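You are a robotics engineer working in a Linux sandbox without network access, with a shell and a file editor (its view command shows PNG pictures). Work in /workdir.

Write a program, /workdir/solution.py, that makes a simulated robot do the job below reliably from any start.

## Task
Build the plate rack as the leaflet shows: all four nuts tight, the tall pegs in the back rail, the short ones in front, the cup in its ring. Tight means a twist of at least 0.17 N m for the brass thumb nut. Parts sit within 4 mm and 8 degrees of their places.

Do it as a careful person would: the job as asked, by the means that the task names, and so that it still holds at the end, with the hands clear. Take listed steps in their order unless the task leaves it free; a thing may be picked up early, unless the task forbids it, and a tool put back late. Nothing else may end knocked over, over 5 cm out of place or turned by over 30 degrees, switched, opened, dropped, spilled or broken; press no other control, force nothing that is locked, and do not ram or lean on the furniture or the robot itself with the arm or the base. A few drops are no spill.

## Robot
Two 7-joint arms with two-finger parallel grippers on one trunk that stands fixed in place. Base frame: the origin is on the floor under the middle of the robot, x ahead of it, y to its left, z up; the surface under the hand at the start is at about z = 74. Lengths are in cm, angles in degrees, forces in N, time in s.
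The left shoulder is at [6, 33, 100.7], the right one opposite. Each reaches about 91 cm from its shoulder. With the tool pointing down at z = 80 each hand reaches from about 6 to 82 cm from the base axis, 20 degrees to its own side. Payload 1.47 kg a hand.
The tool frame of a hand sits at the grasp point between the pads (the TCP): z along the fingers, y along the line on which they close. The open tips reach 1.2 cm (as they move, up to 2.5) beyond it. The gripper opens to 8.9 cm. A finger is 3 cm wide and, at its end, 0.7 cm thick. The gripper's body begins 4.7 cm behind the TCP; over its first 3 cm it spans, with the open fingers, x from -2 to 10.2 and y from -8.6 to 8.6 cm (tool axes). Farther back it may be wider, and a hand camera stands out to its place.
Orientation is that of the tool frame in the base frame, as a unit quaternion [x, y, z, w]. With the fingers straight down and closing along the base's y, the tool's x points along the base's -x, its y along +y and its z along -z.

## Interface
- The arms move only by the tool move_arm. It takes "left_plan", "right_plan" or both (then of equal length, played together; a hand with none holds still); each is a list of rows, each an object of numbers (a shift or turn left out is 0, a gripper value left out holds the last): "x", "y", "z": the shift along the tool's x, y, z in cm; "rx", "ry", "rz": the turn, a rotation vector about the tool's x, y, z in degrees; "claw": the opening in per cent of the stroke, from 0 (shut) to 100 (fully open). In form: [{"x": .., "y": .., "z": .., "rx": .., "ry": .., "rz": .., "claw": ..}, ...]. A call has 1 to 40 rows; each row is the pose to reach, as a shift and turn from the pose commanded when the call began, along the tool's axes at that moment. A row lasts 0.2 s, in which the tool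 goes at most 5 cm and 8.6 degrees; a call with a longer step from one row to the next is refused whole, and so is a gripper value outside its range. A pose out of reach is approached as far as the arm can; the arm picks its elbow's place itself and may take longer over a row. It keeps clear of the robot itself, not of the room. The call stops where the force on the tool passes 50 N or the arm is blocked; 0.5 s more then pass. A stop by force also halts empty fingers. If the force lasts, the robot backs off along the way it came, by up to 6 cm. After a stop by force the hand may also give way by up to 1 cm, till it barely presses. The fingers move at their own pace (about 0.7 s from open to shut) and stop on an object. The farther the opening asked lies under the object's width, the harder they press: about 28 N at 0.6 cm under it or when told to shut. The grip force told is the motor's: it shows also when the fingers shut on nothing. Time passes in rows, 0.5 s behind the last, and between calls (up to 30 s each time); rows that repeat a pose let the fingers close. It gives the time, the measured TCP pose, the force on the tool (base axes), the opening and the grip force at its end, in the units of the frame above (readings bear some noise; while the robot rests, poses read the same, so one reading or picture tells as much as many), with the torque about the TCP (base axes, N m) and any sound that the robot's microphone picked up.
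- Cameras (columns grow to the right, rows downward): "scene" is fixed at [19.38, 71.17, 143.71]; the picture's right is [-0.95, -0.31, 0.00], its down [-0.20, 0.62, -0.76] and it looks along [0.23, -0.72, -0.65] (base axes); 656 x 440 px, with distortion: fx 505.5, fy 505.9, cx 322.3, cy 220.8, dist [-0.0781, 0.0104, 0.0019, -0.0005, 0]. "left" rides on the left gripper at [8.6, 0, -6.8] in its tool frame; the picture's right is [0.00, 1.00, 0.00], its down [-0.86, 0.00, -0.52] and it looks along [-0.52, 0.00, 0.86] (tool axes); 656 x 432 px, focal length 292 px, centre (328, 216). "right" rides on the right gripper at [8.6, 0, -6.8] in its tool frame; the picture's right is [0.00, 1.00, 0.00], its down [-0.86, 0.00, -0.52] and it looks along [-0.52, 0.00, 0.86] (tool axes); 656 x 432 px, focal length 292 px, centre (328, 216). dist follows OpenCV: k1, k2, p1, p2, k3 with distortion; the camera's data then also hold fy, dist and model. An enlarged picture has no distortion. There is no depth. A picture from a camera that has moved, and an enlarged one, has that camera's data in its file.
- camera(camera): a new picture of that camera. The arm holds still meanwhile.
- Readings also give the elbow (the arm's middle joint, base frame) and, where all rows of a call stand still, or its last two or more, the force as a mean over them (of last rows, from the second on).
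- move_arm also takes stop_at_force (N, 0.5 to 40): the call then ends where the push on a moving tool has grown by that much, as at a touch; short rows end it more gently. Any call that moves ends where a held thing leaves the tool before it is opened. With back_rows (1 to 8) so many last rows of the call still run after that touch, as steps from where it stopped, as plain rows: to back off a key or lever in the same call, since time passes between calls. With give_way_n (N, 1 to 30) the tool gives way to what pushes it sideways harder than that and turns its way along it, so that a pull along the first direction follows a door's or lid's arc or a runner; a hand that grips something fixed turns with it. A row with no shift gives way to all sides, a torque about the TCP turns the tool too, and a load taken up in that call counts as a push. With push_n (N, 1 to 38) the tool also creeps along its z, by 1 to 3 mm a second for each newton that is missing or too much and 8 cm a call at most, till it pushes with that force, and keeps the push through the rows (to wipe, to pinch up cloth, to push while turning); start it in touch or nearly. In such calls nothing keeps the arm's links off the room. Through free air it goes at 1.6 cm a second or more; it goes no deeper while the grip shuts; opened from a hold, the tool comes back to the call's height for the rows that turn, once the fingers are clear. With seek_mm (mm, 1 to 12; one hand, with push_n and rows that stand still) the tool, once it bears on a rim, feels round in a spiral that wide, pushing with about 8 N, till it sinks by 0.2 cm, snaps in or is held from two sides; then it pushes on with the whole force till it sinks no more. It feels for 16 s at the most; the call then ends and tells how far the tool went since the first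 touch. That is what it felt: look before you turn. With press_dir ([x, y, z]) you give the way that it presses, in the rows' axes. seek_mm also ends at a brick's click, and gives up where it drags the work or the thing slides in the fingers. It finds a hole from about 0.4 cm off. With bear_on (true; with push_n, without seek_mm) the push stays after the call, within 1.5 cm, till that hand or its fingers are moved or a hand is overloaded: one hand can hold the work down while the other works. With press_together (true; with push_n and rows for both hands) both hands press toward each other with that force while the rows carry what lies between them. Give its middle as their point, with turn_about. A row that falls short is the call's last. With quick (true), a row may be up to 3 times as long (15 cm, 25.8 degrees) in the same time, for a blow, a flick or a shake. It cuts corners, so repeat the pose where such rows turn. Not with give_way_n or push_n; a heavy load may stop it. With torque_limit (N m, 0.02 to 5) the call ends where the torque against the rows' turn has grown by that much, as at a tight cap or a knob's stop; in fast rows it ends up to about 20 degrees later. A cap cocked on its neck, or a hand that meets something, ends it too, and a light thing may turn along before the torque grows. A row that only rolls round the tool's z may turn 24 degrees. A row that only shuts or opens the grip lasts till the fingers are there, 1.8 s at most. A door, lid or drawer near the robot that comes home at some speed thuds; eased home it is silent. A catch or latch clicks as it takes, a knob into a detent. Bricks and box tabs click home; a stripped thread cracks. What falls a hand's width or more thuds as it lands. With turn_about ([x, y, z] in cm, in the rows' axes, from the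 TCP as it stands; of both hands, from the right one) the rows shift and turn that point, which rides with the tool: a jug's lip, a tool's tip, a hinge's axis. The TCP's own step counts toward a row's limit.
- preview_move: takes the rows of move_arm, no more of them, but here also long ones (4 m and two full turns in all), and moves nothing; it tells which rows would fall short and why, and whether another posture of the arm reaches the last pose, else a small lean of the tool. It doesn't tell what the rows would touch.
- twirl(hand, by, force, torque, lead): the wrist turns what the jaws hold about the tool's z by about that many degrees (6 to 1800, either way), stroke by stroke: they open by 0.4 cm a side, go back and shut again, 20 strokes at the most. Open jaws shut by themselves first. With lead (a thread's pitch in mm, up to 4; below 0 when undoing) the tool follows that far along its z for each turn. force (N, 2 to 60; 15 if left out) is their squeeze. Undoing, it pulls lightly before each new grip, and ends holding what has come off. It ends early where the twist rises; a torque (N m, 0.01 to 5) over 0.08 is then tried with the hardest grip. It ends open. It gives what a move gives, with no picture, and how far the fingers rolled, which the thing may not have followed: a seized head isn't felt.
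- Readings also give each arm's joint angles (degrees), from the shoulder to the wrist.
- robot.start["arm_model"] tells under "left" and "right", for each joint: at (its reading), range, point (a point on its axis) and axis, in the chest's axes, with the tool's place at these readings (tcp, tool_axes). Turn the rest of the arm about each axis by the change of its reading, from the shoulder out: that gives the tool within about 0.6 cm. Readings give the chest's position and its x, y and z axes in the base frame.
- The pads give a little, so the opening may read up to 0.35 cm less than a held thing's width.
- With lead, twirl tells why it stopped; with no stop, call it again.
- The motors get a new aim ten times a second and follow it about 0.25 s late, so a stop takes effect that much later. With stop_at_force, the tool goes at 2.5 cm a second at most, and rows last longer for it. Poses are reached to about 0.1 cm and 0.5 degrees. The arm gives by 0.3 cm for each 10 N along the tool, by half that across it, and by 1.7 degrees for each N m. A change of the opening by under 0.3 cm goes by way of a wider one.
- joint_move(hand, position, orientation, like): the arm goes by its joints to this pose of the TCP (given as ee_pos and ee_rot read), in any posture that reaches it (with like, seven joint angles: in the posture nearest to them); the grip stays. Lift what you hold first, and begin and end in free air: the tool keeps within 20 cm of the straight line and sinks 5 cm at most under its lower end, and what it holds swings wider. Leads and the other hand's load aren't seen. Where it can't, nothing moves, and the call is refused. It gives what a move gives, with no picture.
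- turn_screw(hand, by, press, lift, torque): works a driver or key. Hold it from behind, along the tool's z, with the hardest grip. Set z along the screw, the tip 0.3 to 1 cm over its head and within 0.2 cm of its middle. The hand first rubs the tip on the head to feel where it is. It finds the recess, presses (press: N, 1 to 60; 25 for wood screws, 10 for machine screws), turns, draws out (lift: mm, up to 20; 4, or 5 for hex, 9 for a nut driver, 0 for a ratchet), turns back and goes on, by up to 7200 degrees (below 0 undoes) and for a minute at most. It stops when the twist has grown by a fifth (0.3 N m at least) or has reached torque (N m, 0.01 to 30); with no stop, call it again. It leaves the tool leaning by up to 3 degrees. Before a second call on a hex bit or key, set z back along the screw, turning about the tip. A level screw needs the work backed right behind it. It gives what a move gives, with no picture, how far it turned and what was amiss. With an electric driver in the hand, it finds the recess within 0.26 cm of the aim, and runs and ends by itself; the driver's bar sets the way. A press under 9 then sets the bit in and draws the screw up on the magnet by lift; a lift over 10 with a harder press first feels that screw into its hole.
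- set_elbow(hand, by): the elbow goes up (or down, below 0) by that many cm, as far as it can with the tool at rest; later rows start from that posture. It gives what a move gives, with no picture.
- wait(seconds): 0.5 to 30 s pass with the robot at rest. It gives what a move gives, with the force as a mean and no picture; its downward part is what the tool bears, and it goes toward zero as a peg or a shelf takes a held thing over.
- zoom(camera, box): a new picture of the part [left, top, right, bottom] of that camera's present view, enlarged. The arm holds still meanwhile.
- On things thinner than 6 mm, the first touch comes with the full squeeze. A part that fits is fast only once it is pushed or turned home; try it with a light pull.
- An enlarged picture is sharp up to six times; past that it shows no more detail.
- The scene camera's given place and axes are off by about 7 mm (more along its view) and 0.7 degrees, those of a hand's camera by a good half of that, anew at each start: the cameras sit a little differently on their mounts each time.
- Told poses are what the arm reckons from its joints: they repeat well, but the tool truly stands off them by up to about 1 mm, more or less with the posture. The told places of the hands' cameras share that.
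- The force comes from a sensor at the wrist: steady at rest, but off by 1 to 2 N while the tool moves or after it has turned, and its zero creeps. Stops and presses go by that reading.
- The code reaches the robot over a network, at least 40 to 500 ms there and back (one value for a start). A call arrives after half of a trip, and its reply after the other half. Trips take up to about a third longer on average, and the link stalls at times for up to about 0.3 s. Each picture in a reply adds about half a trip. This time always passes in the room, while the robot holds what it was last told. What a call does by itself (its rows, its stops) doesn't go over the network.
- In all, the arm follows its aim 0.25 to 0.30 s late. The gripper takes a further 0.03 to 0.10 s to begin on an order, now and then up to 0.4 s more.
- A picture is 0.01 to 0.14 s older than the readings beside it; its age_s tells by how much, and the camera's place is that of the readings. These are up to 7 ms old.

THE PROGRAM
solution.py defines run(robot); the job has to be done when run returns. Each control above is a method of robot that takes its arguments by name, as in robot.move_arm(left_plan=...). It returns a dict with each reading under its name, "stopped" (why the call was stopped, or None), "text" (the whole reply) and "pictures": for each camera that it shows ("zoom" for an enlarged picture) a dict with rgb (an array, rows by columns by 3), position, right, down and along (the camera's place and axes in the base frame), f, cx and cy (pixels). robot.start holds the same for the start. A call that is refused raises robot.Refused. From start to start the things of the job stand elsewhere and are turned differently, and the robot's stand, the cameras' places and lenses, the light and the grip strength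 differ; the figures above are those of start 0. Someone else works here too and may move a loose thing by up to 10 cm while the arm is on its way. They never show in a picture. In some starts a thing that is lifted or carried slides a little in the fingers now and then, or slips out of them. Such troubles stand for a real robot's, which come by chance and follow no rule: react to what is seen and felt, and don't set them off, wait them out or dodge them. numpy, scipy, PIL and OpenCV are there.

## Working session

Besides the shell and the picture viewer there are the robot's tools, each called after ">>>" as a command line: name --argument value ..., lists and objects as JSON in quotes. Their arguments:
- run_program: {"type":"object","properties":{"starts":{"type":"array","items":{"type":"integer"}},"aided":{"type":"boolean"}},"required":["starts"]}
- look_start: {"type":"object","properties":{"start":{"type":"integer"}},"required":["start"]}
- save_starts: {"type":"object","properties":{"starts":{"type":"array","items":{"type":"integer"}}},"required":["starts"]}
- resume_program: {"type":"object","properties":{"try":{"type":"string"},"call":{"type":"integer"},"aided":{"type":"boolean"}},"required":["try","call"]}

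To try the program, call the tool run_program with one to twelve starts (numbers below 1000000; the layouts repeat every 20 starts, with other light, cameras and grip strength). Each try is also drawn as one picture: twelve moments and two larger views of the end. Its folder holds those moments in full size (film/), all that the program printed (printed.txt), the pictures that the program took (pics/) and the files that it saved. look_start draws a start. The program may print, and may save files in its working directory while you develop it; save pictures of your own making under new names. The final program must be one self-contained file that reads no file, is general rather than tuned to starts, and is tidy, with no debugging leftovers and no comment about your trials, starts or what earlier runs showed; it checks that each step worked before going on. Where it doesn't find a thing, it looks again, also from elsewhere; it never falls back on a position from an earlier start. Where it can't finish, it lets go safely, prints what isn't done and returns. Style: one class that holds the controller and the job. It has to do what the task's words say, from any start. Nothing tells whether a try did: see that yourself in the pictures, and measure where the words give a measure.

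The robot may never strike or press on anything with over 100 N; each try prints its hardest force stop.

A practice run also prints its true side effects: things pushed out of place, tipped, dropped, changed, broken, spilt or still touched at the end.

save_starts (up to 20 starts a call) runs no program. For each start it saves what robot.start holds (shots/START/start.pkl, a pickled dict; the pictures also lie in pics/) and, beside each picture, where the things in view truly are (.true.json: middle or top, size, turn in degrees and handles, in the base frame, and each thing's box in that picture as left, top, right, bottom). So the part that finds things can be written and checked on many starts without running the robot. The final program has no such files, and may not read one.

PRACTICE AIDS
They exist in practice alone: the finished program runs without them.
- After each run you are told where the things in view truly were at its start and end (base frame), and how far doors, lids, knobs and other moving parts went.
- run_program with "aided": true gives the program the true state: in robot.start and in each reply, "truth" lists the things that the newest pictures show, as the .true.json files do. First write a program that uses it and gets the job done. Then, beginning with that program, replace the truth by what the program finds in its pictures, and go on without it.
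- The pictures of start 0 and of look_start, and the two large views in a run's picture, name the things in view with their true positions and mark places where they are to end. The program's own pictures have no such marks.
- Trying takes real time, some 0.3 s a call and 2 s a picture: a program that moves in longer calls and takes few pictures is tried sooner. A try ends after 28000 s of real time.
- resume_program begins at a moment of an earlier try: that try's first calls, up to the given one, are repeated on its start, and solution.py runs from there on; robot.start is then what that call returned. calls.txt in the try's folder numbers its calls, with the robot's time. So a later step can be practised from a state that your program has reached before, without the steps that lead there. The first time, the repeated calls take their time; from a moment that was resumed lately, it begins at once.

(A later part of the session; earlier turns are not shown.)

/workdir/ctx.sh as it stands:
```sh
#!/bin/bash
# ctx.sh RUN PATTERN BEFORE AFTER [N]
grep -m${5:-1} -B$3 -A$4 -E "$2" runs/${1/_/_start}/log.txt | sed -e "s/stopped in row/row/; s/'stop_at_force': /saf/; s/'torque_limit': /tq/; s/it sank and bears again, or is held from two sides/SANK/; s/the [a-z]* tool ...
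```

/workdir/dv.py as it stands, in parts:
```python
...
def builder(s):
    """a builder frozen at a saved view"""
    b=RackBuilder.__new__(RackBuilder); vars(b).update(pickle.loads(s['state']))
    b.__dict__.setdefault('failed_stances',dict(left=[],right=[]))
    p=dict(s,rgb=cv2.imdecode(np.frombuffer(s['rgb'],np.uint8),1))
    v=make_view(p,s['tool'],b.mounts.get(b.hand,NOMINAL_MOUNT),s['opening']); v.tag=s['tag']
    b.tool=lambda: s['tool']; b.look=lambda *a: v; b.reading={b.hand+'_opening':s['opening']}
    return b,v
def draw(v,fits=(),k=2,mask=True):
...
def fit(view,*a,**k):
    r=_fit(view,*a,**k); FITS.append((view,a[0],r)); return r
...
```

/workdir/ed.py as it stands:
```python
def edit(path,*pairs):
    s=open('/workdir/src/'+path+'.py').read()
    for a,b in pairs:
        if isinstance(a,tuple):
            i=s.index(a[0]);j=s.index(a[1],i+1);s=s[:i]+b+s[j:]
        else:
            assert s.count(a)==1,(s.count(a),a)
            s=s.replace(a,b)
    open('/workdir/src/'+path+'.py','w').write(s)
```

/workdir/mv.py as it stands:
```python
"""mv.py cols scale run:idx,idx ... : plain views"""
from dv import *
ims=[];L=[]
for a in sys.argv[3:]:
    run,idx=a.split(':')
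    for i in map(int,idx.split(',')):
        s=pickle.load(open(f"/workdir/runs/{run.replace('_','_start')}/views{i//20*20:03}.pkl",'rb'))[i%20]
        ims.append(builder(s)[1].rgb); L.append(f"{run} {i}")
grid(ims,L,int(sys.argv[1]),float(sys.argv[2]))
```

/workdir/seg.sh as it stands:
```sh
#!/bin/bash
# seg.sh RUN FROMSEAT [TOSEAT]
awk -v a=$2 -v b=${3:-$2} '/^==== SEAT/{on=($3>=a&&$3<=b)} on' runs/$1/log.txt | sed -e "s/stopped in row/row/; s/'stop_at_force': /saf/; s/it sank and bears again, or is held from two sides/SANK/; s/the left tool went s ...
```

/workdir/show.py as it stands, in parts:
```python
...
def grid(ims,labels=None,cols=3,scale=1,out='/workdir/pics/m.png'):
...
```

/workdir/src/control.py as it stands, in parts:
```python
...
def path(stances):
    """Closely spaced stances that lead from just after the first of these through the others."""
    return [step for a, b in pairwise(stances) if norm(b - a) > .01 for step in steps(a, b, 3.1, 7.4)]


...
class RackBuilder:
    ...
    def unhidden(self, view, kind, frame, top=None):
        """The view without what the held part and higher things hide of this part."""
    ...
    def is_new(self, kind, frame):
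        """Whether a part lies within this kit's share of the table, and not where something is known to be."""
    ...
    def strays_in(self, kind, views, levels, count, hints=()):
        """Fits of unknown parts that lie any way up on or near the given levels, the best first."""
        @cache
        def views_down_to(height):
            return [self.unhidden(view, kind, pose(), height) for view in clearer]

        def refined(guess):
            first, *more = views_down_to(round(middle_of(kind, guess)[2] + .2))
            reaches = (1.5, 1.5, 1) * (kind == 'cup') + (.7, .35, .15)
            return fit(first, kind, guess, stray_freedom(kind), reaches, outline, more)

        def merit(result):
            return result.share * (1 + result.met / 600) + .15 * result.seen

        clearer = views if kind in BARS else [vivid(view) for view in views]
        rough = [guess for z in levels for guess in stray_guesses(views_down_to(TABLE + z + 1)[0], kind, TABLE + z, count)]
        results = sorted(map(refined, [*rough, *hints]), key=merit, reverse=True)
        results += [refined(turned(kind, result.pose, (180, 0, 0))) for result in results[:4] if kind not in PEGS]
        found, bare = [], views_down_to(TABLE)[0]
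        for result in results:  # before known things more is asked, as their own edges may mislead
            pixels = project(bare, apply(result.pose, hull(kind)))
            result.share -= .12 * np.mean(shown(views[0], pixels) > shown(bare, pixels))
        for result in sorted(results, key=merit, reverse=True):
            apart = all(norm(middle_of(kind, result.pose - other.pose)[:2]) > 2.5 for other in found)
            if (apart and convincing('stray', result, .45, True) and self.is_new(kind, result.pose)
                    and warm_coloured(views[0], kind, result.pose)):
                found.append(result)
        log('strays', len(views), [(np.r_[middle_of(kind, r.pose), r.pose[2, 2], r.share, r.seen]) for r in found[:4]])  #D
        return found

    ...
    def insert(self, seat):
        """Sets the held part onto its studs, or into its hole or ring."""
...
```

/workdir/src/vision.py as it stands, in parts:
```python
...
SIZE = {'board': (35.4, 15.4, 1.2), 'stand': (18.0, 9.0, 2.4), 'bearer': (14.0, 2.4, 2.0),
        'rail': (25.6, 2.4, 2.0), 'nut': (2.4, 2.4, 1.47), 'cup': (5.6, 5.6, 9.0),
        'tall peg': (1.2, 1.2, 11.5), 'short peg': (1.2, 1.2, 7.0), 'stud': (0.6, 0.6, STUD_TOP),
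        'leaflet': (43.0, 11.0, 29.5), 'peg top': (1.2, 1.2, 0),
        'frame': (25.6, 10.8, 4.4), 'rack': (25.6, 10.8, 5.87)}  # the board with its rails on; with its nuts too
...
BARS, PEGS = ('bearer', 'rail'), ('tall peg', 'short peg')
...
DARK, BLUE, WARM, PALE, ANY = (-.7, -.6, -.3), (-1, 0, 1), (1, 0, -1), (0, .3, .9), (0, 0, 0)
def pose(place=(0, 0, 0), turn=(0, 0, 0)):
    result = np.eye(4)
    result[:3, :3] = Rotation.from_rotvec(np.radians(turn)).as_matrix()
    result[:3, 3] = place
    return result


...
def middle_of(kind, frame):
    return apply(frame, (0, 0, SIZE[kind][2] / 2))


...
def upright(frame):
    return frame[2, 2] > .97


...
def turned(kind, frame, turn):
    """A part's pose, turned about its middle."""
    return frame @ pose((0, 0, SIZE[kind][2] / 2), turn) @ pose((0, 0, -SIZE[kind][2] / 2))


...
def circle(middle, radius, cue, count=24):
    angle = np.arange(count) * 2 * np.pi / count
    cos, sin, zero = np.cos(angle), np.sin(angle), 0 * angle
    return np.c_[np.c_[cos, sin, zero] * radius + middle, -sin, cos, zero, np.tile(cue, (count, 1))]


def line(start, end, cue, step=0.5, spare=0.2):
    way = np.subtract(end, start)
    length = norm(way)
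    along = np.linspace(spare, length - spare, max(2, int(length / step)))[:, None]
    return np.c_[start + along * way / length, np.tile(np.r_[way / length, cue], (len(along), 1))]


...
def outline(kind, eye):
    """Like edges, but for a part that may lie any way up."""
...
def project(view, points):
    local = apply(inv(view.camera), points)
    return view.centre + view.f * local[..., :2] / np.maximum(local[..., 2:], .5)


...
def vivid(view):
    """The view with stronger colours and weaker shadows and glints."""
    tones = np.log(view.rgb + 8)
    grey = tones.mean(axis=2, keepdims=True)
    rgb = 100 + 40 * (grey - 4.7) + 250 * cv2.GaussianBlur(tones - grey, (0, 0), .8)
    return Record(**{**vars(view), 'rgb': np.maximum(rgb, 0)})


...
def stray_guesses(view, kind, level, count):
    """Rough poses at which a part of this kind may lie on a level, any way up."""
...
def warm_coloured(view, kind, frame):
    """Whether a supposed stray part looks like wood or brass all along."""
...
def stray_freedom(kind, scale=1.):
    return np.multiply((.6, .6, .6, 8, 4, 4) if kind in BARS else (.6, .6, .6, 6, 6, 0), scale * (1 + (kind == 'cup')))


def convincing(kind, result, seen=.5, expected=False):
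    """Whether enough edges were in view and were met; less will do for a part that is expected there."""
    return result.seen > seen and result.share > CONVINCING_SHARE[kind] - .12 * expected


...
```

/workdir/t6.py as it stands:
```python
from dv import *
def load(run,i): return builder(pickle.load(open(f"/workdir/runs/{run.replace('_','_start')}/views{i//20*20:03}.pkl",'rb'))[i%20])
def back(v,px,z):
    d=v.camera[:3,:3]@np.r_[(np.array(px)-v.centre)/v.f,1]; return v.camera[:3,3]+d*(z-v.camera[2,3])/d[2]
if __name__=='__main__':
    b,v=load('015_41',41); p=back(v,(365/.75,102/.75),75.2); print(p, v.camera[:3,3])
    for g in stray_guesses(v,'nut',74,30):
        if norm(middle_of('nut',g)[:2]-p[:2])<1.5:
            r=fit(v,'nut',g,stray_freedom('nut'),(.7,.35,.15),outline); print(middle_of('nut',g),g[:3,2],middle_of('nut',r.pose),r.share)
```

```bash
cd /workdir && W=150 ./seg.sh 017_start76 1 | head -26; echo; W=150 ./seg.sh 017_start87 7 | sed -n '22,44p'; grep -h "^draw\|^strays 2" runs/017_start81/log.txt | tail -24 | cut -c1-100
```

```text
==== SEAT 1 call 69
plan bearer left 3.58 [61.29 40.76 77.36 -24.49 16.] [51.59 38.64 77.17 90. 16.04] -2
#70 t160.0 l mv 2 [53.94 16.54 100.75] [2.8 14.6 0.] o3.33/0 J 20 2 52 28
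#71 t163.5 l mv 14 [61.32 40.81 83.85] [-24.1 15.7 0.2] o3.33/0 J -3 -7 31 -51
#72 V26 sight 1.3
sight bearer [-0.01 0.04 0.03 0.27 0.06 -0.09] 0.876 1
#73 t165.5 l mv 5 [61.31 40.76 79.73] [-24.6 15.7 0.2] o3.33/0 J -5 -4 26 -55
#74 t167.8 l mv 8 {saf7} [61.28 40.78 77.35] [-24.6 15.7 0.2] F [0.1 0. 0.1] M [0.01 0.02 0.] o3.33/0 J -6 -3 22 -57
#75 t169.0 l mv 2 [61.28 40.78 77.35] [-24.6 15.7 0.2] o1.99/28 J -6 -3 22 -57
#76 t174.6 l mv 24 [51.52 38.63 78.55] [89.7 16. 0.] o1.99/28 J 50 -51 32 87
#77 t178.0 l mv 32 {saf4} [51.59 38.62 77.36] [89.7 15.9 0.1] F [0.4 -0.1 -0.3] M [-0.02 0.03 0.02] o1.99/28 J 48 -48 30 86 row 14: FORCE LINE
#78 t179.3 l mv 2 [51.59 38.62 77.36] [89.7 15.9 0.1] o3.33/0 J 48 -48 30 86
#79 t181.6 l mv 8 [51.55 38.62 82.38] [89.7 15.9 0.1] o3.33/0 J 54 -56 38 89
#80 t183.0 l mv 2 [51.55 38.62 82.37] [89.7 16. 0.] o0.0/21 J 54 -56 38 89
#81 t185.7 l mv 10 [52.29 40.69 81.38] [90.2 0. -0.2] o0.0/21 J 39 -50 42 64
#82 t190.4 l mv 28 {saf4} [52.37 40.61 79.56] [90.2 0. -0.2] F [0.1 0.7 0.5] M [-0.09 0.03 0.] o0.0/21 J 37 -47 40 62 row 20: FORCE LINE
#83 t199.1 l mv 40 {'push_n': 5} [56.46 40.6 78.87] [90.2 0.1 -0.2] F [1.2 -0.4 3.5] M [-0.01 0.2 0.03] o0.0/21 J 32 -43 43 61
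#84 t200.0 l mv 1 {'push_n': 5} [56.6 40.57 78.81] [90.2 0.1 -0.2] F [1.4 -0.4 3.4] M [0. 0.23 0.03] o0.0/21 J 32 -42 43 61
#85 t202.3 l mv 8 [56.41 40.66 83.62] [90.1 0. -0.] o0.0/22 J 35 -47 48 65
TROUBLE the bearer had to be turned upright first
#86 t205.0 l mv 10 [51.63 36.58 95.72] [89.7 15. -0.1] o0.0/22 J 60 -58 63 102
#87 t206.7 l mv 2 [51.63 36.58 95.72] [89.7 15. -0.1] o8.88/0 J 60 -58 63 102
#88 V27 view_from_above 1
board [-0.07 -0.05 0.01 0. 0. -0.1] 0.916 0.456
strays 1 []
#89 t211.3 l mv 5 [48.73 37.6 95.73] [91.5 15.1 -0.1] o8.88/0 J 62 -57 66 109

#463 t873.0 l mv 8 [33.48 39.8 87.13] [-75.5 15. 0.2] o8.87/0 J 127 -150 58 -124
#464 V79 view_from_above 2.6
#465 t875.4 l mv 8 [44.59 43.05 87.1] [-72.4 14.8 -0.] o8.87/0 J 120 -141 49 -111
#466 V80 view_from_above 2.6
strays 2 [([40.4 , 36.73, 75.3 , 0.02, 1. , 1.])]
plan nut left 0.148 [40.44 36.57 77.36 -75.24 0.] [40.28 36.28 77.25 -90. -1.21] 0
#467 t884.2 l mv 8 [44.61 42.99 102.05] [-72.4 15. -0.2] o8.87/0 J 122 -149 76 -108
#468 t887.6 l mv 14 [40.03 32.99 105.95] [-0. -0.2 -0.2] o8.87/0 J 113 -134 90 -31
#469 t889.0 l set_elbow {'by': 25} [40.03 32.99 105.94] [-0. -0.2 -0.2] o8.87/0 J 147 -155 81 -12
#470 t893.1 l joint_move {'position': [40.03, 32.99, 105.94], 'orientation': [1.0, 0.0, -0.002, -0.002], 'like': [0, -25, 0, 125, 0, 80, 0]} [40.05 33
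#471 t894.5 l mv 2 [40.02 33.02 105.92] [-0.2 -0.3 -0.3] o3.25/0 J 0 0 80 0
#472 t898.2 l mv 15 [40.26 36.57 83.86] [-75. -0.1 0.2] o3.25/0 J 11 -18 39 -77
#473 V81 sight 3.5
sight nut [-0.02 -0. -0.04 0.04 0.43 -0.] 0.982 1
#474 t899.9 l mv 5 [40.34 36.63 79.49] [-74.9 -0. 0.2] o3.25/0 J 12 -18 30 -79
#475 t902.1 l mv 8 {saf7} [40.38 36.6 77.43] [-75. -0. 0.2] F [-0.1 0.2 0.1] M [-0.02 -0.02 0.] o3.25/0 J 12 -18 25 -81
#476 t903.3 l mv 2 [40.38 36.6 77.44] [-75. -0. 0.2] o2.48/23 J 12 -18 25 -81
#477 t905.3 l mv 7 [40.21 36.29 78.9] [-89.7 -0.8 -0.] o2.48/23 J 13 -18 28 -92
#478 t909.1 l mv 32 {saf4} [40.27 36.29 77.44] [-89.7 -0.8 0.2] F [0. 0. 0.4] M [0.02 0.03 -0.01] o2.48/23 J 13 -18 25 -93 row 16: FORCE LINE
#479 t910.3 l mv 2 [40.27 36.28 77.44] [-89.7 -0.8 0.2] o3.28/0 J 13 -18 25 -93
#480 t912.5 l mv 8 [40.28 36.3 82.45] [-89.7 -0.8 -0.] o3.28/0 J 12 -18 36 -90
TROUBLE the nut had to be turned upright first
#481 t915.7 l mv 13 [39.11 41. 95.7] [-73. 14.7 0.3] o3.28/0 J 6 -26 62 -92
strays 2 []
strays 2 [([49.27, 29.91, 76.53, 0.04, 0.93, 0.81])]
draw 1.9 [49.22 28.81 80.27 -92.56 0.] [0.2 4.4 0.]
strays 2 [([49.51, 32.97, 76.48, 0.01, 0.95, 0.76])]
draw 18.4 [49.48 31.87 80.19 88.08 0.] [0.15 4.4 0.]
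strays 2 [([49.54, 33.63, 76.56, 0.01, 0.95, 0.8])]
draw 18.7 [49.55 34.45 80.16 89.63 -10.] [-0.02 -3. 0.]
strays 2 [([49.53, 32.11, 76.43, 0.02, 0.95, 0.79])]
draw 19.4 [49.54 33.21 80.15 89.57 0.] [-0.03 -4.4 0.]
strays 2 []
strays 2 [([49.55, 31.68, 76.55, 0.01, 0.95, 0.76])]
draw 17.9 [49.55 32.33 80.41 -90.42 -10.] [-0.03 -4.4 0.]
strays 2 [([49.49, 29.63, 76.52, 0.01, 0.94, 0.74])]
draw 18.4 [49.51 30.73 80.23 -91.21 0.] [-0.09 -4.4 0.]
strays 2 [([49.46, 28.73, 76.62, 0. , 0.94, 0.81])]
draw 16.4 [49.44 28. 80.23 -91.21 -10.] [-0.03 -1.6 0.]
strays 2 [([49.47, 28.98, 76.46, 0.01, 0.84, 0.8])]
draw 18.1 [49.48 29.28 80.17 -91.01 0.] [0.03 1.6 0.]
strays 2 [([49.48, 29.09, 76.5 , 0.01, 0.91, 0.81])]
draw 17.5 [49.46 28.26 80.09 -91.77 -10.] [0.09 3. 0.]
strays 2 [([49.48, 28.7 , 76.58, 0. , 0.94, 0.81])]
draw 16.8 [49.46 27.6 80.28 -91.02 0.] [0.08 4.4 0.]
strays 2 [([49.5 , 29.41, 76.5 , 0.01, 0.91, 0.76])]
draw 23 [49.51 29.55 80.22 -90.6 10.] [-0.02 -1.6 0.]
```

```bash
cd /workdir && for r in 74 78; do grep -h "^draw\|^strays 2\|^plan nut\|TROUBLE" -B1 runs/017_start$r/log.txt | grep "^draw\|^strays 2\|^plan nut\| V[0-9]\|slipped" | cut -c1-90 | sed 's/view_from_above.*//' | awk '/ V/{v=$2;next}{print v,$0;v=""}' | grep -B2 -A3 "^ *draw"; done
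```

```text
V64 strays 2 [([44.67, 36.64, 75.96, 1. , 0.95, 1.])]
 plan nut left 26.8 [44.67 36.64 77.9 -0. 0.] [49.68 40.13 81.08 91.43 0.04] 0
 draw -24.6 [45.17 36.15 79.24 -45. 0.] [1.41 -1.41 0.]
V67 strays 2 [([44.74, 36.63, 75.93, 1. , 0.95, 1.])]
 plan nut left 23.5 [44.74 36.63 77.87 -0. 0.] [49.67 40.18 81.08 91.45 0.06] 0
 draw -25.2 [45.24 36.13 79.21 -45. 0.] [1.41 -1.41 0.]
V70 strays 2 [([45.19, 36.13, 76.58, -0.64, 0.94, 1.])]
 plan nut left 13.3 [45.86 35.94 78.44 -16.16 -16.] [44.22 53.96 77.08 90. 23.84] 0
 TROUBLE the nut slipped out of the fingers
--
V78 strays 2 [([44.85, 36.74, 75.97, 1. , 0.95, 1.])]
 plan nut left 29.2 [44.85 36.74 77.92 0. 0.] [49.7 40.16 81.08 91.43 -0.13] 0
 draw -24 [45.34 36.25 79.26 -45. 0.] [1.41 -1.41 0.]
V81 strays 2 [([44.86, 36.7 , 76. , 1. , 0.94, 1.])]
 plan nut left 32.9 [44.86 36.7 77.95 0.01 0.] [49.7 40.08 81.08 91.27 0.65] 0
 draw -23.6 [45.36 36.21 79.28 -44.99 0.] [1.41 -1.41 0.]
V84 strays 2 [([45.24, 36.14, 76.56, -0.65, 0.9 , 1.])]
 plan nut left 12.2 [45.79 35.74 78.42 -36.26 -16.] [44.24 53.85 77.06 -60. 24.85] 0
V88 strays 2 [([44.97, 53.14, 74.74, 1. , 0.99, 1.])]
V53 strays 2 [([60.17, 24.29, 76.07, -0.62, 0.93, 1.])]
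 plan nut left 25 [60.83 24.54 77.94 20.29 -16.] [61.68 48.81 77.1 90. 22.03] 0
 draw -0.934 [60.7 22.87 79.74 -69.71 -10.] [-1.53 4.13 0.]
V56 strays 2 [([60.16, 24.33, 76.05, -0.61, 0.96, 1.])]
 plan nut left 23.5 [60.82 24.56 77.92 19.54 -16.] [61.68 48.82 77.1 90. 21.82] 0
 draw -0.948 [60.67 22.9 79.72 -70.46 -10.] [-1.47 4.15 0.]
V59 strays 2 [([60.14, 24.29, 76.05, -0.62, 0.95, 1.])]
 plan nut left 23.1 [60.8 24.52 77.92 19.66 -16.] [61.68 48.81 77.1 90. 21.96] 0
 draw -0.941 [60.65 22.86 79.72 -70.34 -10.] [-1.48 4.14 0.]
V62 strays 2 [([60.39, 24.36, 75.99, -1. , 0.93, 1.])]
 plan nut left 13.8 [60.99 24.36 78.12 -0.01 -8.] [61.07 49.73 76.44 -60. 68.] 0.6
V66 strays 2 [([61.97, 48.31, 75.22, 0.01, 0.98, 1.])]
```

```bash
cd /workdir && python3 mv.py 3 0.8 017_74:63,70,71 017_78:52,53 017_76:27; W=150 ./ctx.sh 017_74 "^draw" 0 7 2;  W=150 ./ctx.sh 017_78 "^draw" 0 6 1
```

```text
draw -24.6 [45.17 36.15 79.24 -45. 0.] [1.41 -1.41 0.]
#313 t679.8 l mv 2 [42.86 47.02 88.6] [-66. 14.8 0.1] o0.0/20 J -13 -15 50 -105 ez 130
#314 t682.6 l mv 10 [45.2 36.1 81.75] [-45. -0.2 -0.2] o0.0/20 J -6 2 35 -49 ez 130
#315 t688.5 l mv 28 {saf4} [45.21 36.16 79.17] [-45. -0.2 -0.2] F [0.1 -0.1 0.3] M [0. 0. 0.01] o0.0/20 J -6 1 30 -49 ez 129 row 26: FORCE LINE
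#316 t693.2 l mv 20 {'push_n': 5} [46.7 34.65 79.23] [-45.1 -0.2 -0.2] F [0. -0.8 4.2] M [0.02 0.03 0.01] o0.0/19 J -5 2 31 -47 ez 129
#317 t695.6 l mv 8 [46.59 34.71 84.06] [-45. -0.2 -0.2] o0.0/19 J -5 2 40 -47 ez 130
TROUBLE the nut had to be drawn clear first
#318 t698.2 l mv 9 [42.21 39.99 95.58] [-54.6 15.2 -0.2] o0.0/19 J -7 -10 55 -79 ez 130
--
draw -25.2 [45.24 36.13 79.21 -45. 0.] [1.41 -1.41 0.]
#325 t720.3 l mv 2 [42.73 47.18 87.33] [-65.9 15.1 0.1] o0.0/21 J -7 -20 48 -106 ez 130
#326 t723.1 l mv 10 [45.28 36.12 81.72] [-44.9 0. 0.] o0.0/20 J 0 -4 35 -50 ez 130
#327 t729.1 l mv 28 {saf4} [45.29 36.09 79.15] [-44.9 0. 0.] F [0.1 -0.1 0.3] M [0.01 0. 0.] o0.0/20 J 0 -4 30 -50 ez 129 row 26: FORCE LINE
#328 t733.9 l mv 20 {'push_n': 5} [46.69 34.65 79.21] [-45. 0. 0.] F [0.1 -0.5 2.8] M [-0.01 0.05 0.01] o0.0/20 J 1 -3 31 -48 ez 129
#329 t736.2 l mv 8 [46.68 34.7 84.14] [-44.9 0. 0.] o0.0/20 J 1 -3 40 -47 ez 130
TROUBLE the nut had to be drawn clear first
#330 t738.8 l mv 9 [42.34 39.98 95.64] [-54.5 15.2 0.1] o0.0/20 J -2 -15 55 -77 ez 130
draw -0.934 [60.7 22.87 79.74 -69.71 -10.] [-1.53 4.13 0.]
#275 t539.3 l mv 2 [59.83 35.47 88.73] [-82.3 15.3 -0.2] o0.0/17 J 3 -12 56 -104 ez 127
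#276 t541.7 l mv 9 [60.68 22.87 82.25] [-69.4 -10. -0.1] o0.0/17 J 28 -17 55 -57 ez 123
#277 t547.9 l mv 28 {saf4} [60.71 22.82 79.25] [-69.6 -10. -0.1] F [0. -0.2 0.] M [0.03 -0.01 0.] o0.0/18 J 28 -16 52 -57 ez 122
#278 t550.1 l mv 8 [60.74 22.88 84.23] [-69.6 -10. -0.1] o0.0/17 J 28 -17 58 -57 ez 124
TROUBLE the nut had to be drawn clear first
#279 t552.6 l mv 9 [58.71 28.01 95.71] [-69.2 14.9 -0.1] o0.0/17 J 15 -15 57 -79 ez 129
```

View /workdir/pics/m.png

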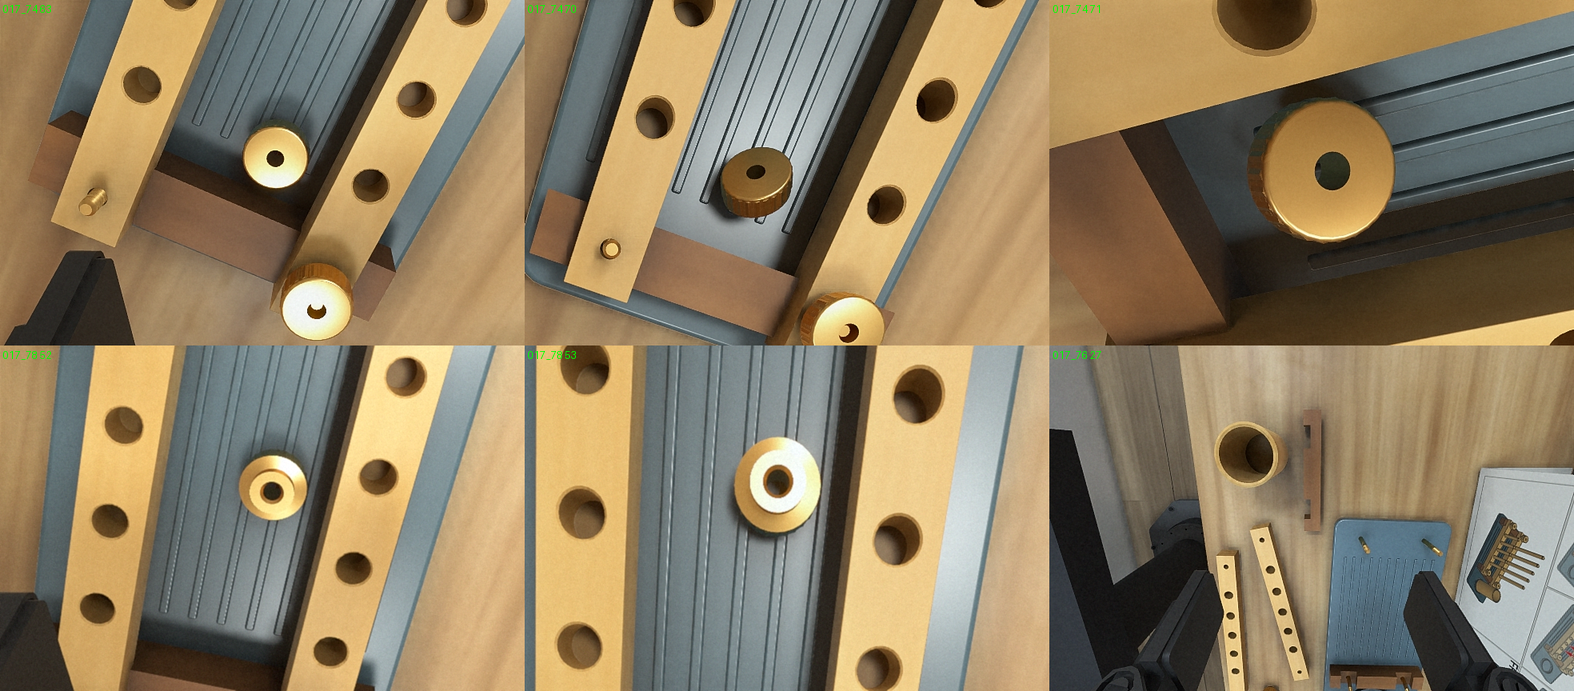

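```bash
cd /workdir && export OMP_NUM_THREADS=1; cat mkbench.py bench.py bshow.py; cat > t16.py <<'EOF'
from t6 import *
ims=[];L=[]
for i in (27,28,29,35):
    b,v=load('017_76',i); p=np.array([51.5,40.7,75.2])
    u=b.unhidden(v,'bearer',pose(),75)
    G=[g for z in (0,1.2) for g in stray_guesses(u,'bearer',74+z,8) if norm(middle_of('bearer',g)[:2]-p[:2])<3]
    R=sorted([fit(u,'bearer',g,stray_freedom('bearer'),(.7,.35,.15),outline) for g in G],key=lambda r:-r.share)
    T=sorted([fit(u,'bearer',turned('bearer',pose((51.5,40.7,74.2),(0,0,90)),(r,0,0)),stray_freedom('bearer'),(.35,.15),outline) for r in (90,-90)],key=lambda r:-r.share)
    print(i,len(G),[(middle_of('bearer',r.pose),round(r.share,2),round(r.seen,2),warm_coloured(v,'bearer',r.pose),round(float(v.tint),2),b.is_new('bearer',r.pose)) for r in R[:1]+T[:1]])
    c=project(v,p).astype(int)*3; im=draw(u,T[:1],3); ims.append(np.pad(im,((300,300),(300,300),(0,0)))[c[1]:c[1]+600,c[0]:c[0]+600]); L.append(str(i))
grid(ims,L,4,.6)
EOF
python3 t16.py
```

```text
"""collects (views, kind, truth middle or None) for wide views and close pairs"""
from dv import *
import re,random
random.seed(1)
KIND=[s.kind for s in rack_plan()]
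HAND={('015_start41',5):(32.2,-2.4,75.2,0),('015_start41',7):(32.2,-2.4,75.2,0),('015_start46',1):(51.6,17.4,76.2,-1),('015_start41',18):(37.4,27.5,78.7,None),('015_start51',4):(45.8,6.43,74.74,-1),('015_start54',4):None}
B=[]
for run in sys.argv[1:]:
    V=views(run)
    for seg in open(f'runs/{run}/log.txt').read().split('==== SEAT ')[1:]:
        n=int(seg.split()[0]); t=seg.split('\n'); last=[]; items=[]
        for i,l in enumerate(t):
            m=re.search(r' V(\d+) view_from',l)
            if m: last.append(int(m[1]))
            if l.startswith('strays'):
                k=int(l.split()[1]); m=re.search(r'\[\(\[([^\]]*)\]',l); res=m and np.array(m[1].replace(',',' ').split(),float)
                items.append((last[-k:],res))
                ok=k==2 and m and res[4]>.8
                if ok and (run,n) not in HAND:
                    for idx,_ in (items[0],items[-1]): B.append(dict(run=run,idx=idx,kind=KIND[n],truth=res[:4],V=[V[j] for j in idx]))
                    items=[]
        truth=HAND.get((run,n))
        def sees(j,p):
            s=V[j]; l=apply(inv(s['tool']@NOMINAL_MOUNT),p[:3]); px=np.array([s['cx'],s['cy']])+s['f']*l[:2]/l[2]; return 90<px[0]<560 and 15<px[1]<290
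        pos=[it for it in items if truth and all(sees(j,np.array(truth[:3])) for j in it[0])]
        for k in (1,2):
            for idx,_ in [p for p in pos if len(p[0])==k][:3]: B.append(dict(run=run,idx=idx,kind=KIND[n],truth=truth,V=[V[j] for j in idx]))
        neg=sorted([it for it in items if len(it[0])==2 and it[1] is not None and it[1][4]<.8 and not any(it is p for p in pos) and run[-2:]!='51'],key=lambda it:-it[1][4])[:3]
        for idx,res in neg:
            if res[4]>.68: B.append(dict(run=run,idx=idx,kind=KIND[n],truth=None,old=res,V=[V[j] for j in idx]))
pickle.dump(B,open('bench.pkl','wb'))
import collections; print(collections.Counter((b['kind'],len(b['idx']),b['truth'] is not None) for b in B))
from dv import *
import dv, multiprocessing as mp
cv2.setNumThreads(1); dv.log=lambda *a:0
B=pickle.load(open('bench.pkl','rb'))
def one(i):
    e=B[i]; bv=[builder(s) for s in e['V']]; b=bv[-1][0]; vs=[v for _,v in bv]; t=time.time(); FITS.clear()
    CONVINCING_SHARE['stray']=.5
    R=b.strays_in(e['kind'],vs,*((np.arange(0,5.1,.625),3) if len(vs)>1 else ((0,1.2,2.8,4.4),8)))
    tint=lambda r: (warm_coloured(vs[0],e['kind'],r.pose),f' t{vs[0].tint:.2f}' if vs[0].tint>.55 else '')[1]
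    M=[middle_of(e['kind'],r.pose) for r in R]; s=f'{i}:'
    if e['truth'] is None: return s+f"NEG {R[0].share:.2f}"+tint(R[0]) if R else s+'NEG -'
    T=np.array(e['truth'][:3],float)
    hit=[k for k,m in enumerate(M) if norm((m-T)[:2])<(2.5 if len(vs)==1 else 1.2)]
    if not hit: return s+'MISS'+(f' {R[0].share:.2f}' if R else '')
    r=R[hit[0]]
    return s+(f'#{hit[0]} ' if hit[0] else '')+f'{r.share:.2f}'+tint(r)+(f' u{r.pose[2,2]:.1f}' if len(vs)>1 and (e['truth'][3] is None or abs(r.pose[2,2]-e['truth'][3])>.2) else '')+(f' dz{(M[hit[0]]-T)[2]:.1f}' if len(vs)>1 and abs(M[hit[0]]-T)[2]>.25 else '')
if __name__=='__main__':
    t=time.time()
    with mp.Pool(2) as P:
        for kind in ENTRY:
            if sys.argv[1:] and kind.split()[-1] not in sys.argv[1:]: continue
            for k in (1,2): print(kind,k,'|',' | '.join(P.map(one,[i for i,e in enumerate(B) if e['kind']==kind and len(e['idx'])==k])))
    print(time.time()-t)
from bench import *
ims=[];L=[]
for a in sys.argv[2:]:
    e=B[int(a.rstrip('t'))]; bv=[builder(s) for s in e['V']]; b=bv[-1][0]; vs=[v for _,v in bv]; kind=e['kind']; CONVINCING_SHARE['stray']=.3; FITS.clear()
    R=b.strays_in(kind,vs,*((np.arange(0,5.1,.625),3) if len(vs)>1 else ((0,1.2,2.8,4.4),8)))
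    if a[-1]=='t':
        T=np.array(e['truth'][:3]); rng=np.random.default_rng(0)
        R=[fit(vivid(vs[0]),kind,pose(T+rng.normal(0,.2,3),(0,0,yaw))@pose(turn=(0,p,0))@pose((0,0,-SIZE[kind][2]/2)),stray_freedom(kind),(.7,.35,.15) if kind!='nut' else (.35,.15),outline,[vivid(x) for x in vs[1:]]) for yaw in range(0,360,10) for p in ((90,90) if kind=='nut' else (15,30,45,60))]
        R.sort(key=lambda r:-r.share)
    r=R[0]
    for v in map(vivid,vs):
        q=fit(v,kind,r.pose,(.001,0,0,0,0,0),(.15,),outline); im=draw(v,[q],2,False); P=project(v,apply(r.pose,hull(kind)))*2; c=P.mean(0); k=280/(np.ptp(P,axis=0).max()*1.7)
        ims.append(cv2.warpAffine(im,np.array([[k,0,140-k*c[0]],[0,k,140-k*c[1]]]),(280,280),flags=cv2.INTER_AREA)); L.append(f'{a} {r.share:.2f} {q.share:.2f} u{r.pose[2,2]:.1f}')
grid(ims,L,int(sys.argv[1]),1)
27 2 [(array([51.36, 41.49, 76.16]), np.float64(0.41), np.float64(1.0), np.True_, 0.67, np.True_), (array([51.57, 40.65, 75.27]), np.float64(0.85), np.float64(1.0), np.True_, 0.65, np.True_)]
28 4 [(array([51.66, 41.21, 74.85]), np.float64(0.44), np.float64(1.0), np.True_, 0.55, np.True_), (array([51.58, 40.66, 75.32]), np.float64(0.69), np.float64(1.0), np.True_, 0.55, np.True_)]
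29 4 [(array([53.21, 40.67, 76.26]), np.float64(0.31), np.float64(1.0), np.True_, 0.64, np.True_), (array([51.66, 40.62, 75.27]), np.float64(0.7), np.float64(1.0), np.True_, 0.52, np.True_)]
35 18 [(array([53.96, 39.37, 76.2 ]), np.float64(0.29), np.float64(0.98), np.True_, 0.71, np.True_), (array([51.56, 40.65, 75.29]), np.float64(0.87), np.float64(1.0), np.True_, 0.7, np.True_)]
```

View /workdir/pics/m.png

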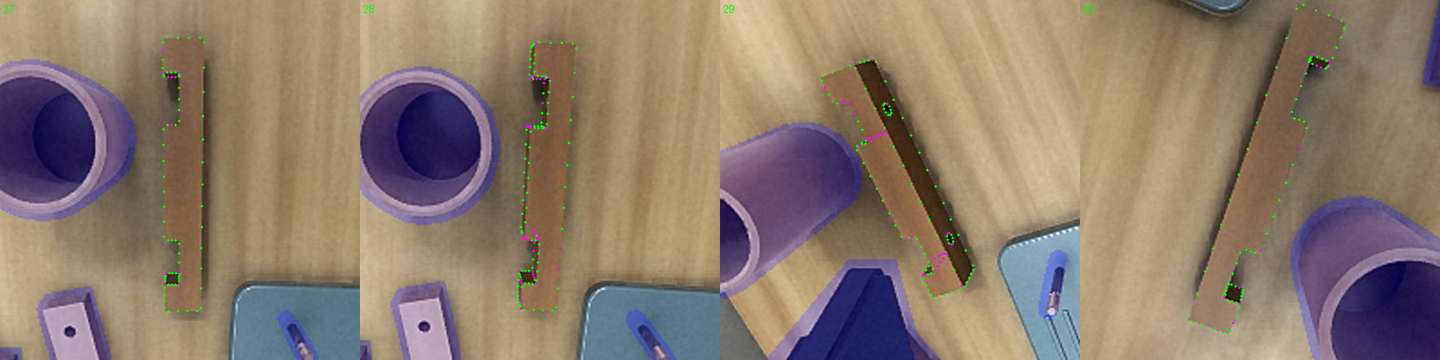

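```bash
cd /workdir && export OMP_NUM_THREADS=1; cp bench.pkl bench_old.pkl; sed -i "s/^HAND={/HAND={('017_start76',1):(51.57,40.65,75.25,0),/" mkbench.py; python3 mkbench.py $(ls runs | grep ^017 | grep -v 79) && python3 - <<'EOF'
import pickle,numpy as np
A=pickle.load(open('bench_old.pkl','rb'));B=pickle.load(open('bench.pkl','rb'))
keep=[];seen=[]
for e in B:
    if e['truth'] is not None:
        T=np.array(e['truth'],float)
        if e['kind']=='nut' and -.75<T[3]<-.5:
            if '78' in e['run']: T=np.array([60.39,24.36,75.97,-1])
            else: T[3]=.68; T[2]=76.3
        e['truth']=T
        key=(e['run'],len(e['idx']),e['kind'],round(T[3]*2))
        if seen.count(key)>=(3 if '76' in e['run'] or '78' in e['run'] else 2 if abs(T[3])<.9 or T[3]<0 else 1): continue
        seen.append(key)
    keep.append(e)
print(len(A),len(B),len(keep)); pickle.dump(A+keep,open('bench.pkl','wb'))
EOF
python3 bench.py nut bearer rail
```

```text
Counter({('nut', 1, True): 68, ('nut', 2, True): 68, ('bearer', 1, True): 11, ('rail', 1, True): 10, ('rail', 2, True): 10, ('bearer', 2, True): 8, ('bearer', 2, False): 1})
131 176 99
bearer 1 | 30:0.80 | 32:0.82 | 58:0.74 | 59:0.71 | 60:0.53 | 63:0.77 | 65:0.84 t0.62 | 67:0.91 | 91:0.82 | 101:0.80 | 113:0.84 | 131:0.77 | 146:MISS | 164:0.88 | 174:MISS | 176:0.42 t0.67 | 177:#1 0.44 | 196:0.78 | 204:0.82 | 210:0.82
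bearer 2 | 31:0.88 | 33:0.87 | 61:0.74 | 62:0.70 | 64:0.82 | 66:0.85 t0.56 | 68:0.66 t0.56 | 92:0.85 t0.58 | 102:0.84 | 114:0.86 | 132:0.82 | 145:NEG 0.79 | 147:0.82 t0.56 | 165:0.84 | 175:0.81 t0.61 | 197:0.82 | 205:0.85 t0.61 | 211:0.84
rail 1 | 48:0.96 | 69:0.98 t0.63 | 93:0.88 | 115:0.94 | 117:1.00 | 119:1.00 | 121:1.00 | 123:1.00 | 125:1.00 | 127:1.00 | 129:1.00 | 133:0.88 | 135:0.99 | 148:0.99 t0.61 | 152:0.98 t0.55 | 166:0.99 | 178:0.91 | 198:0.97 | 206:1.00 t0.58
rail 2 | 49:0.94 | 70:0.96 t0.58 | 94:0.99 | 116:0.90 | 118:0.97 | 120:0.99 | 122:0.96 | 124:0.98 | 126:0.98 | 128:0.98 | 130:0.97 | 134:0.93 | 136:0.98 t0.56 | 149:0.97 t0.57 | 153:0.98 | 167:0.97 t0.58 | 179:0.98 t0.65 | 199:0.96 t0.56 | 207:0.94 t0.62
nut 1 | 0:0.93 | 1:#1 0.81 | 2:0.89 | 7:#1 0.88 | 9:#1 0.67 | 10:#7 0.46 | 11:0.98 | 34:1.00 | 36:1.00 | 50:0.94 | 71:0.93 | 72:1.00 | 73:1.00 | 77:#1 0.80 t0.58 | 79:1.00 | 81:1.00 | 83:MISS 1.00 | 85:0.97 | 87:1.00 | 89:1.00 | 103:1.00 | 105:0.96 t0.70 | 107:0.87 t0.85 | 137:1.00 | 139:1.00 | 141:0.99 | 143:1.00 | 150:1.00 t0.60 | 154:1.00 | 156:0.99 | 158:1.00 | 160:1.00 | 162:0.93 | 168:0.99 t0.64 | 170:0.90 | 172:#1 0.93 | 180:#3 0.71 t0.76 | 182:0.88 t0.78 | 184:1.00 | 186:1.00 | 188:1.00 | 190:0.93 | 192:0.90 | 194:0.91 | 200:0.80 | 202:0.91 | 208:1.00 t0.63 | 212:0.85 | 214:1.00 | 216:0.98 | 218:1.00 | 220:1.00 | 222:0.99 | 224:1.00 | 226:1.00 | 228:0.95
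nut 2 | 3:0.99 | 4:0.99 | 5:0.97 | 6:NEG 0.52 | 8:0.99 | 12:0.97 | 13:1.00 | 14:1.00 | 15:NEG 0.60 t0.60 | 16:NEG 0.65 t0.58 | 17:NEG 0.59 | 35:0.99 | 37:0.98 | 51:1.00 | 74:0.94 | 75:0.96 | 76:0.94 | 78:0.87 | 80:0.96 u-1.0 dz0.3 | 82:0.96 u-1.0 dz0.3 | 84:0.93 u-1.0 dz0.3 | 86:0.95 u-1.0 dz0.3 | 88:0.94 u-1.0 dz0.3 | 90:0.94 u-1.0 dz0.3 | 95:NEG - | 96:NEG 0.50 | 97:NEG 0.71 | 98:NEG 0.49 | 99:NEG 0.58 | 100:NEG 0.47 | 104:0.99 | 106:0.99 | 108:0.99 | 138:0.97 | 140:0.99 | 142:0.99 | 144:1.00 | 151:0.99 | 155:0.94 | 157:0.95 | 159:0.94 u-0.6 dz0.3 | 161:0.90 u-0.7 dz0.3 | 163:0.97 | 169:0.97 | 171:0.92 | 173:0.96 | 181:0.95 | 183:0.96 | 185:0.93 u-0.6 | 187:0.96 u-0.6 | 189:0.95 u-0.6 | 191:0.98 | 193:0.95 | 195:1.00 | 201:0.93 | 203:0.95 | 209:0.99 | 213:0.91 | 215:0.98 | 217:0.99 | 219:1.00 | 221:1.00 | 223:0.88 | 225:0.92 u-0.6 dz0.3 | 227:0.97 | 229:0.96
481.4703691005707
```

```bash
cd /workdir && export OMP_NUM_THREADS=1; cat > /tmp/e.py <<'EOF'
import sys; sys.path.insert(0,'/workdir')
from ed import edit
edit('vision',
 ("'leaflet': (43.0, 11.0, 29.5)", "'leaflet': (42.2, 11.0, 29.5)"),
 (("def prism(profile", "def outline("), '''def prism(profile, half, eye):
    """The edges that a bar shows; its profile runs from its foot over its top, toward greater x."""
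    ends = [((x, -half, z), (x, half, z)) for x, z in profile]
    ends += [((x0, y, z0), (x1, y, z1)) for (x0, z0), (x1, z1) in pairwise(profile + profile[:1]) for y in (-half, half)]
    model = np.vstack([line(a, b, ANY, np.sqrt(norm(np.subtract(b, a))) / 3.5) for a, b in ends])
    sight = eye - model[:, :3]
    x, y, z = (model[:, :3] + np.multiply.outer((.05, .2, .5, 1, 1.7), sight / norm(sight, axis=1, keepdims=True))).T
    inside = (abs(y) < half) & (z > 0) & (z < np.interp(x, *zip(*profile)))
    return [model[~inside.any(axis=1)]]


'''),
 ("parts = prism(side + [(-x, z) for x, z in side[::-1]], width / 2, eye)", "parts = prism([(-x, z) for x, z in side] + side[::-1], width / 2, eye)"),
 ("        parts = [model + np.r_[np.zeros(6), WARM]]\n", """        parts = [model + np.r_[np.zeros(6), WARM]]
        if abs(slant) > .3:
            parts += [circle((0, 0, height * (slant > 0)), .35, np.sign(slant) * np.array(DARK))]
"""),
 ("""range(0, 360, 10) if kind == 'nut' else range(0, 180, 3), level,
                     .15""", """range(0, 360 if kind in ('nut', 'bearer') else 180, 10 if kind == 'nut' else 3), level,
                     .15"""),
)
EOF
python3 /tmp/e.py; cat > t16.py <<'EOF'
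from t6 import *
B=pickle.load(open('bench.pkl','rb'))
for i,e in enumerate(B):
    if e['kind']!='bearer' or len(e['idx'])>1: continue
    b,v=builder(e['V'][0]); p=np.array(e['truth'][:3],float); out=[]
    for w in (v,vivid(v)):
        u=b.unhidden(w,'bearer',pose(),75)
        G=[g for z in (0,1.2) for g in stray_guesses(u,'bearer',74+z,8) if norm(middle_of('bearer',g)[:2]-p[:2])<2]
        for x in ((v,) if w is v else (v,w)):
            u=b.unhidden(x,'bearer',pose(),75)
            out.append(max([fit(u,'bearer',g,stray_freedom('bearer'),(.7,.35,.15),outline).share for g in G],default=0))
    print(i,e['run'][-2:],e['truth'][3],np.array(out))
EOF
python3 t16.py
```

```text
30 43 1.0 [0.77 0.77 0.84]
32 43 1.0 [0.87 0.87 0.89]
58 46 -1 [0.98 0.96 0.78]
59 46 -1 [0.82 0.82 0.7 ]
60 46 -1 [0.59 0.88 0.75]
63 51 1.0 [0.72 0.72 0.79]
65 51 1.0 [0.85 0.85 0.84]
67 51 1.0 [0.9  0.94 0.93]
91 54 1.0 [0.83 0.87 0.86]
101 58 1.0 [0.88 0.88 0.88]
113 59 1.0 [0.86 0.86 0.91]
131 72 1.0 [0.83 0.83 0.76]
146 73 1.0 [0 0 0]
164 75 1.0 [0.97 0.97 0.92]
174 76 0.01 [0.46 0.77 0.88]
176 76 0.0 [0.68 0.86 0.95]
177 76 0.0 [0.68 0.68 0.73]
196 81 1.0 [0.74 0.74 0.86]
204 84 1.0 [0.83 0.83 0.97]
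210 87 1.0 [0.89 0.89 0.95]
```

```bash
cd /workdir && export OMP_NUM_THREADS=1; python3 bench.py bearer; sed -i "s/clearer = views if kind in BARS else/clearer = views if kind == 'rail' else/" src/control.py; python3 bench.py bearer
```

```text
bearer 1 | 30:0.77 | 32:0.86 | 58:0.94 | 59:0.82 | 60:0.59 | 63:0.78 | 65:0.85 t0.62 | 67:0.90 | 91:0.83 | 101:0.88 | 113:0.86 | 131:0.83 | 146:MISS 0.56 | 164:0.97 | 174:#4 0.46 t0.71 | 176:0.68 t0.63 | 177:0.68 t0.59 | 196:0.75 | 204:0.84 | 210:0.89
bearer 2 | 31:0.92 | 33:0.89 | 61:0.89 | 62:0.90 | 64:0.86 | 66:0.88 t0.56 | 68:0.70 t0.56 | 92:0.87 t0.58 | 102:0.89 | 114:0.89 | 132:0.85 | 145:NEG 0.81 | 147:0.85 t0.56 | 165:0.87 | 175:0.85 t0.61 | 197:0.85 | 205:0.88 t0.60 | 211:0.87
121.75387740135193
bearer 1 | 30:0.84 | 32:0.88 | 58:0.79 | 59:0.70 | 60:0.75 | 63:0.79 | 65:0.84 t0.62 | 67:0.93 | 91:0.86 | 101:0.88 | 113:0.91 | 131:0.75 | 146:MISS 0.56 | 164:0.88 | 174:0.88 t0.70 | 176:0.95 t0.64 | 177:0.73 t0.56 | 196:0.91 | 204:0.97 | 210:0.95
bearer 2 | 31:0.94 | 33:0.93 | 61:0.88 | 62:0.93 | 64:0.94 | 66:0.93 t0.56 | 68:0.92 t0.55 | 92:0.94 t0.58 | 102:0.93 | 114:0.94 | 132:0.91 | 145:NEG 0.93 | 147:0.91 t0.56 | 165:0.90 | 175:0.93 t0.61 | 197:0.92 | 205:0.90 t0.60 | 211:0.94
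120.62951827049255
```

```bash
cd /workdir && export OMP_NUM_THREADS=1; python3 bench.py nut | tr '|' '\n' | awk '{s=$0; sub(/^ *[0-9]+:/,"",s)} s !~ /^(0\.9[0-9]|1\.00)( t0\.[0-9]+)? *$/' | tr '\n' '|'
```

```text
nut 1 | 0:#1 0.71 | 1:#1 0.81 | 2:#1 0.77 | 7:#1 0.88 | 9:#1 0.59 | 10:#6 0.46 | 11:0.72 | 77:#1 0.80 t0.58 | 83:MISS 1.00 | 107:0.87 t0.85 | 158:0.88 | 160:0.85 | 180:#2 0.71 t0.76 | 182:0.88 t0.78 | 194:#1 0.81 | 200:0.80 | 212:0.85 |nut 2 | 6:NEG 0.52 | 15:NEG 0.59 t0.59 | 16:NEG 0.57 t0.58 | 17:NEG 0.59 | 78:0.87 | 80:0.96 u-1.0 dz0.3 | 82:0.96 u-1.0 dz0.3 | 84:0.93 u-1.0 dz0.3 | 86:0.95 u-1.0 dz0.3 | 88:0.94 u-1.0 dz0.3 | 90:0.94 u-1.0 dz0.3 | 95:NEG - | 96:NEG 0.43 | 97:NEG 0.56 | 98:NEG 0.49 | 99:NEG 0.47 | 100:NEG 0.44 | 159:0.71 u-0.6 dz0.3 | 161:0.71 u-0.1 | 187:0.89 | 223:0.88 | 225:0.76 u-0.0 |350.3840036392212|
```

```bash
cd /workdir && export OMP_NUM_THREADS=1; cat > /tmp/e.py <<'EOF'
import sys; sys.path.insert(0,'/workdir')
from ed import edit
edit('vision',
 ("        if abs(slant) > .3:\n", "        if abs(slant) > .45:\n"),
 (", 'stray': .76, 'stray bar': .7}", ", 'stray': .76}"),
 ("(0, -35, 145, 180))]", "(0, -40, 140, 180))]"),
 ("def warm_coloured(", '''def look_alikes(kind, frame):
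    """Other poses in which a part would show about the same outline."""
    if kind != 'nut':
        return [turned(kind, frame, (180, 0, 0))] * (kind not in PEGS)
    rests = [(0, 0), (0, 180), *product(range(0, 360, 30), (45, 90))]
    return [turned(kind, pose(middle_of(kind, frame) - (0, 0, SIZE[kind][2] / 2), (0, 0, yaw)), (0, pitch, 0))
            for yaw, pitch in rests]


def warm_coloured('''),
)
edit('control',
 ("results += [refined(turned(kind, result.pose, (180, 0, 0))) for result in results[:4] if kind not in PEGS]",
  "results += [refined(other) for result in results[:3] for other in look_alikes(kind, result.pose)]"),
 ("convincing('stray bar' if kind in BARS else 'stray', result, .45)", "convincing('stray', result, .45)"),
 ("view if upright(frame) or kind in BARS else vivid(view)", "view if upright(frame) or kind == 'rail' else vivid(view)"),
)
EOF
python3 /tmp/e.py; python3 bshow.py 6 159 161 225 187 0 2 11 10
```

```text
(no output)
```

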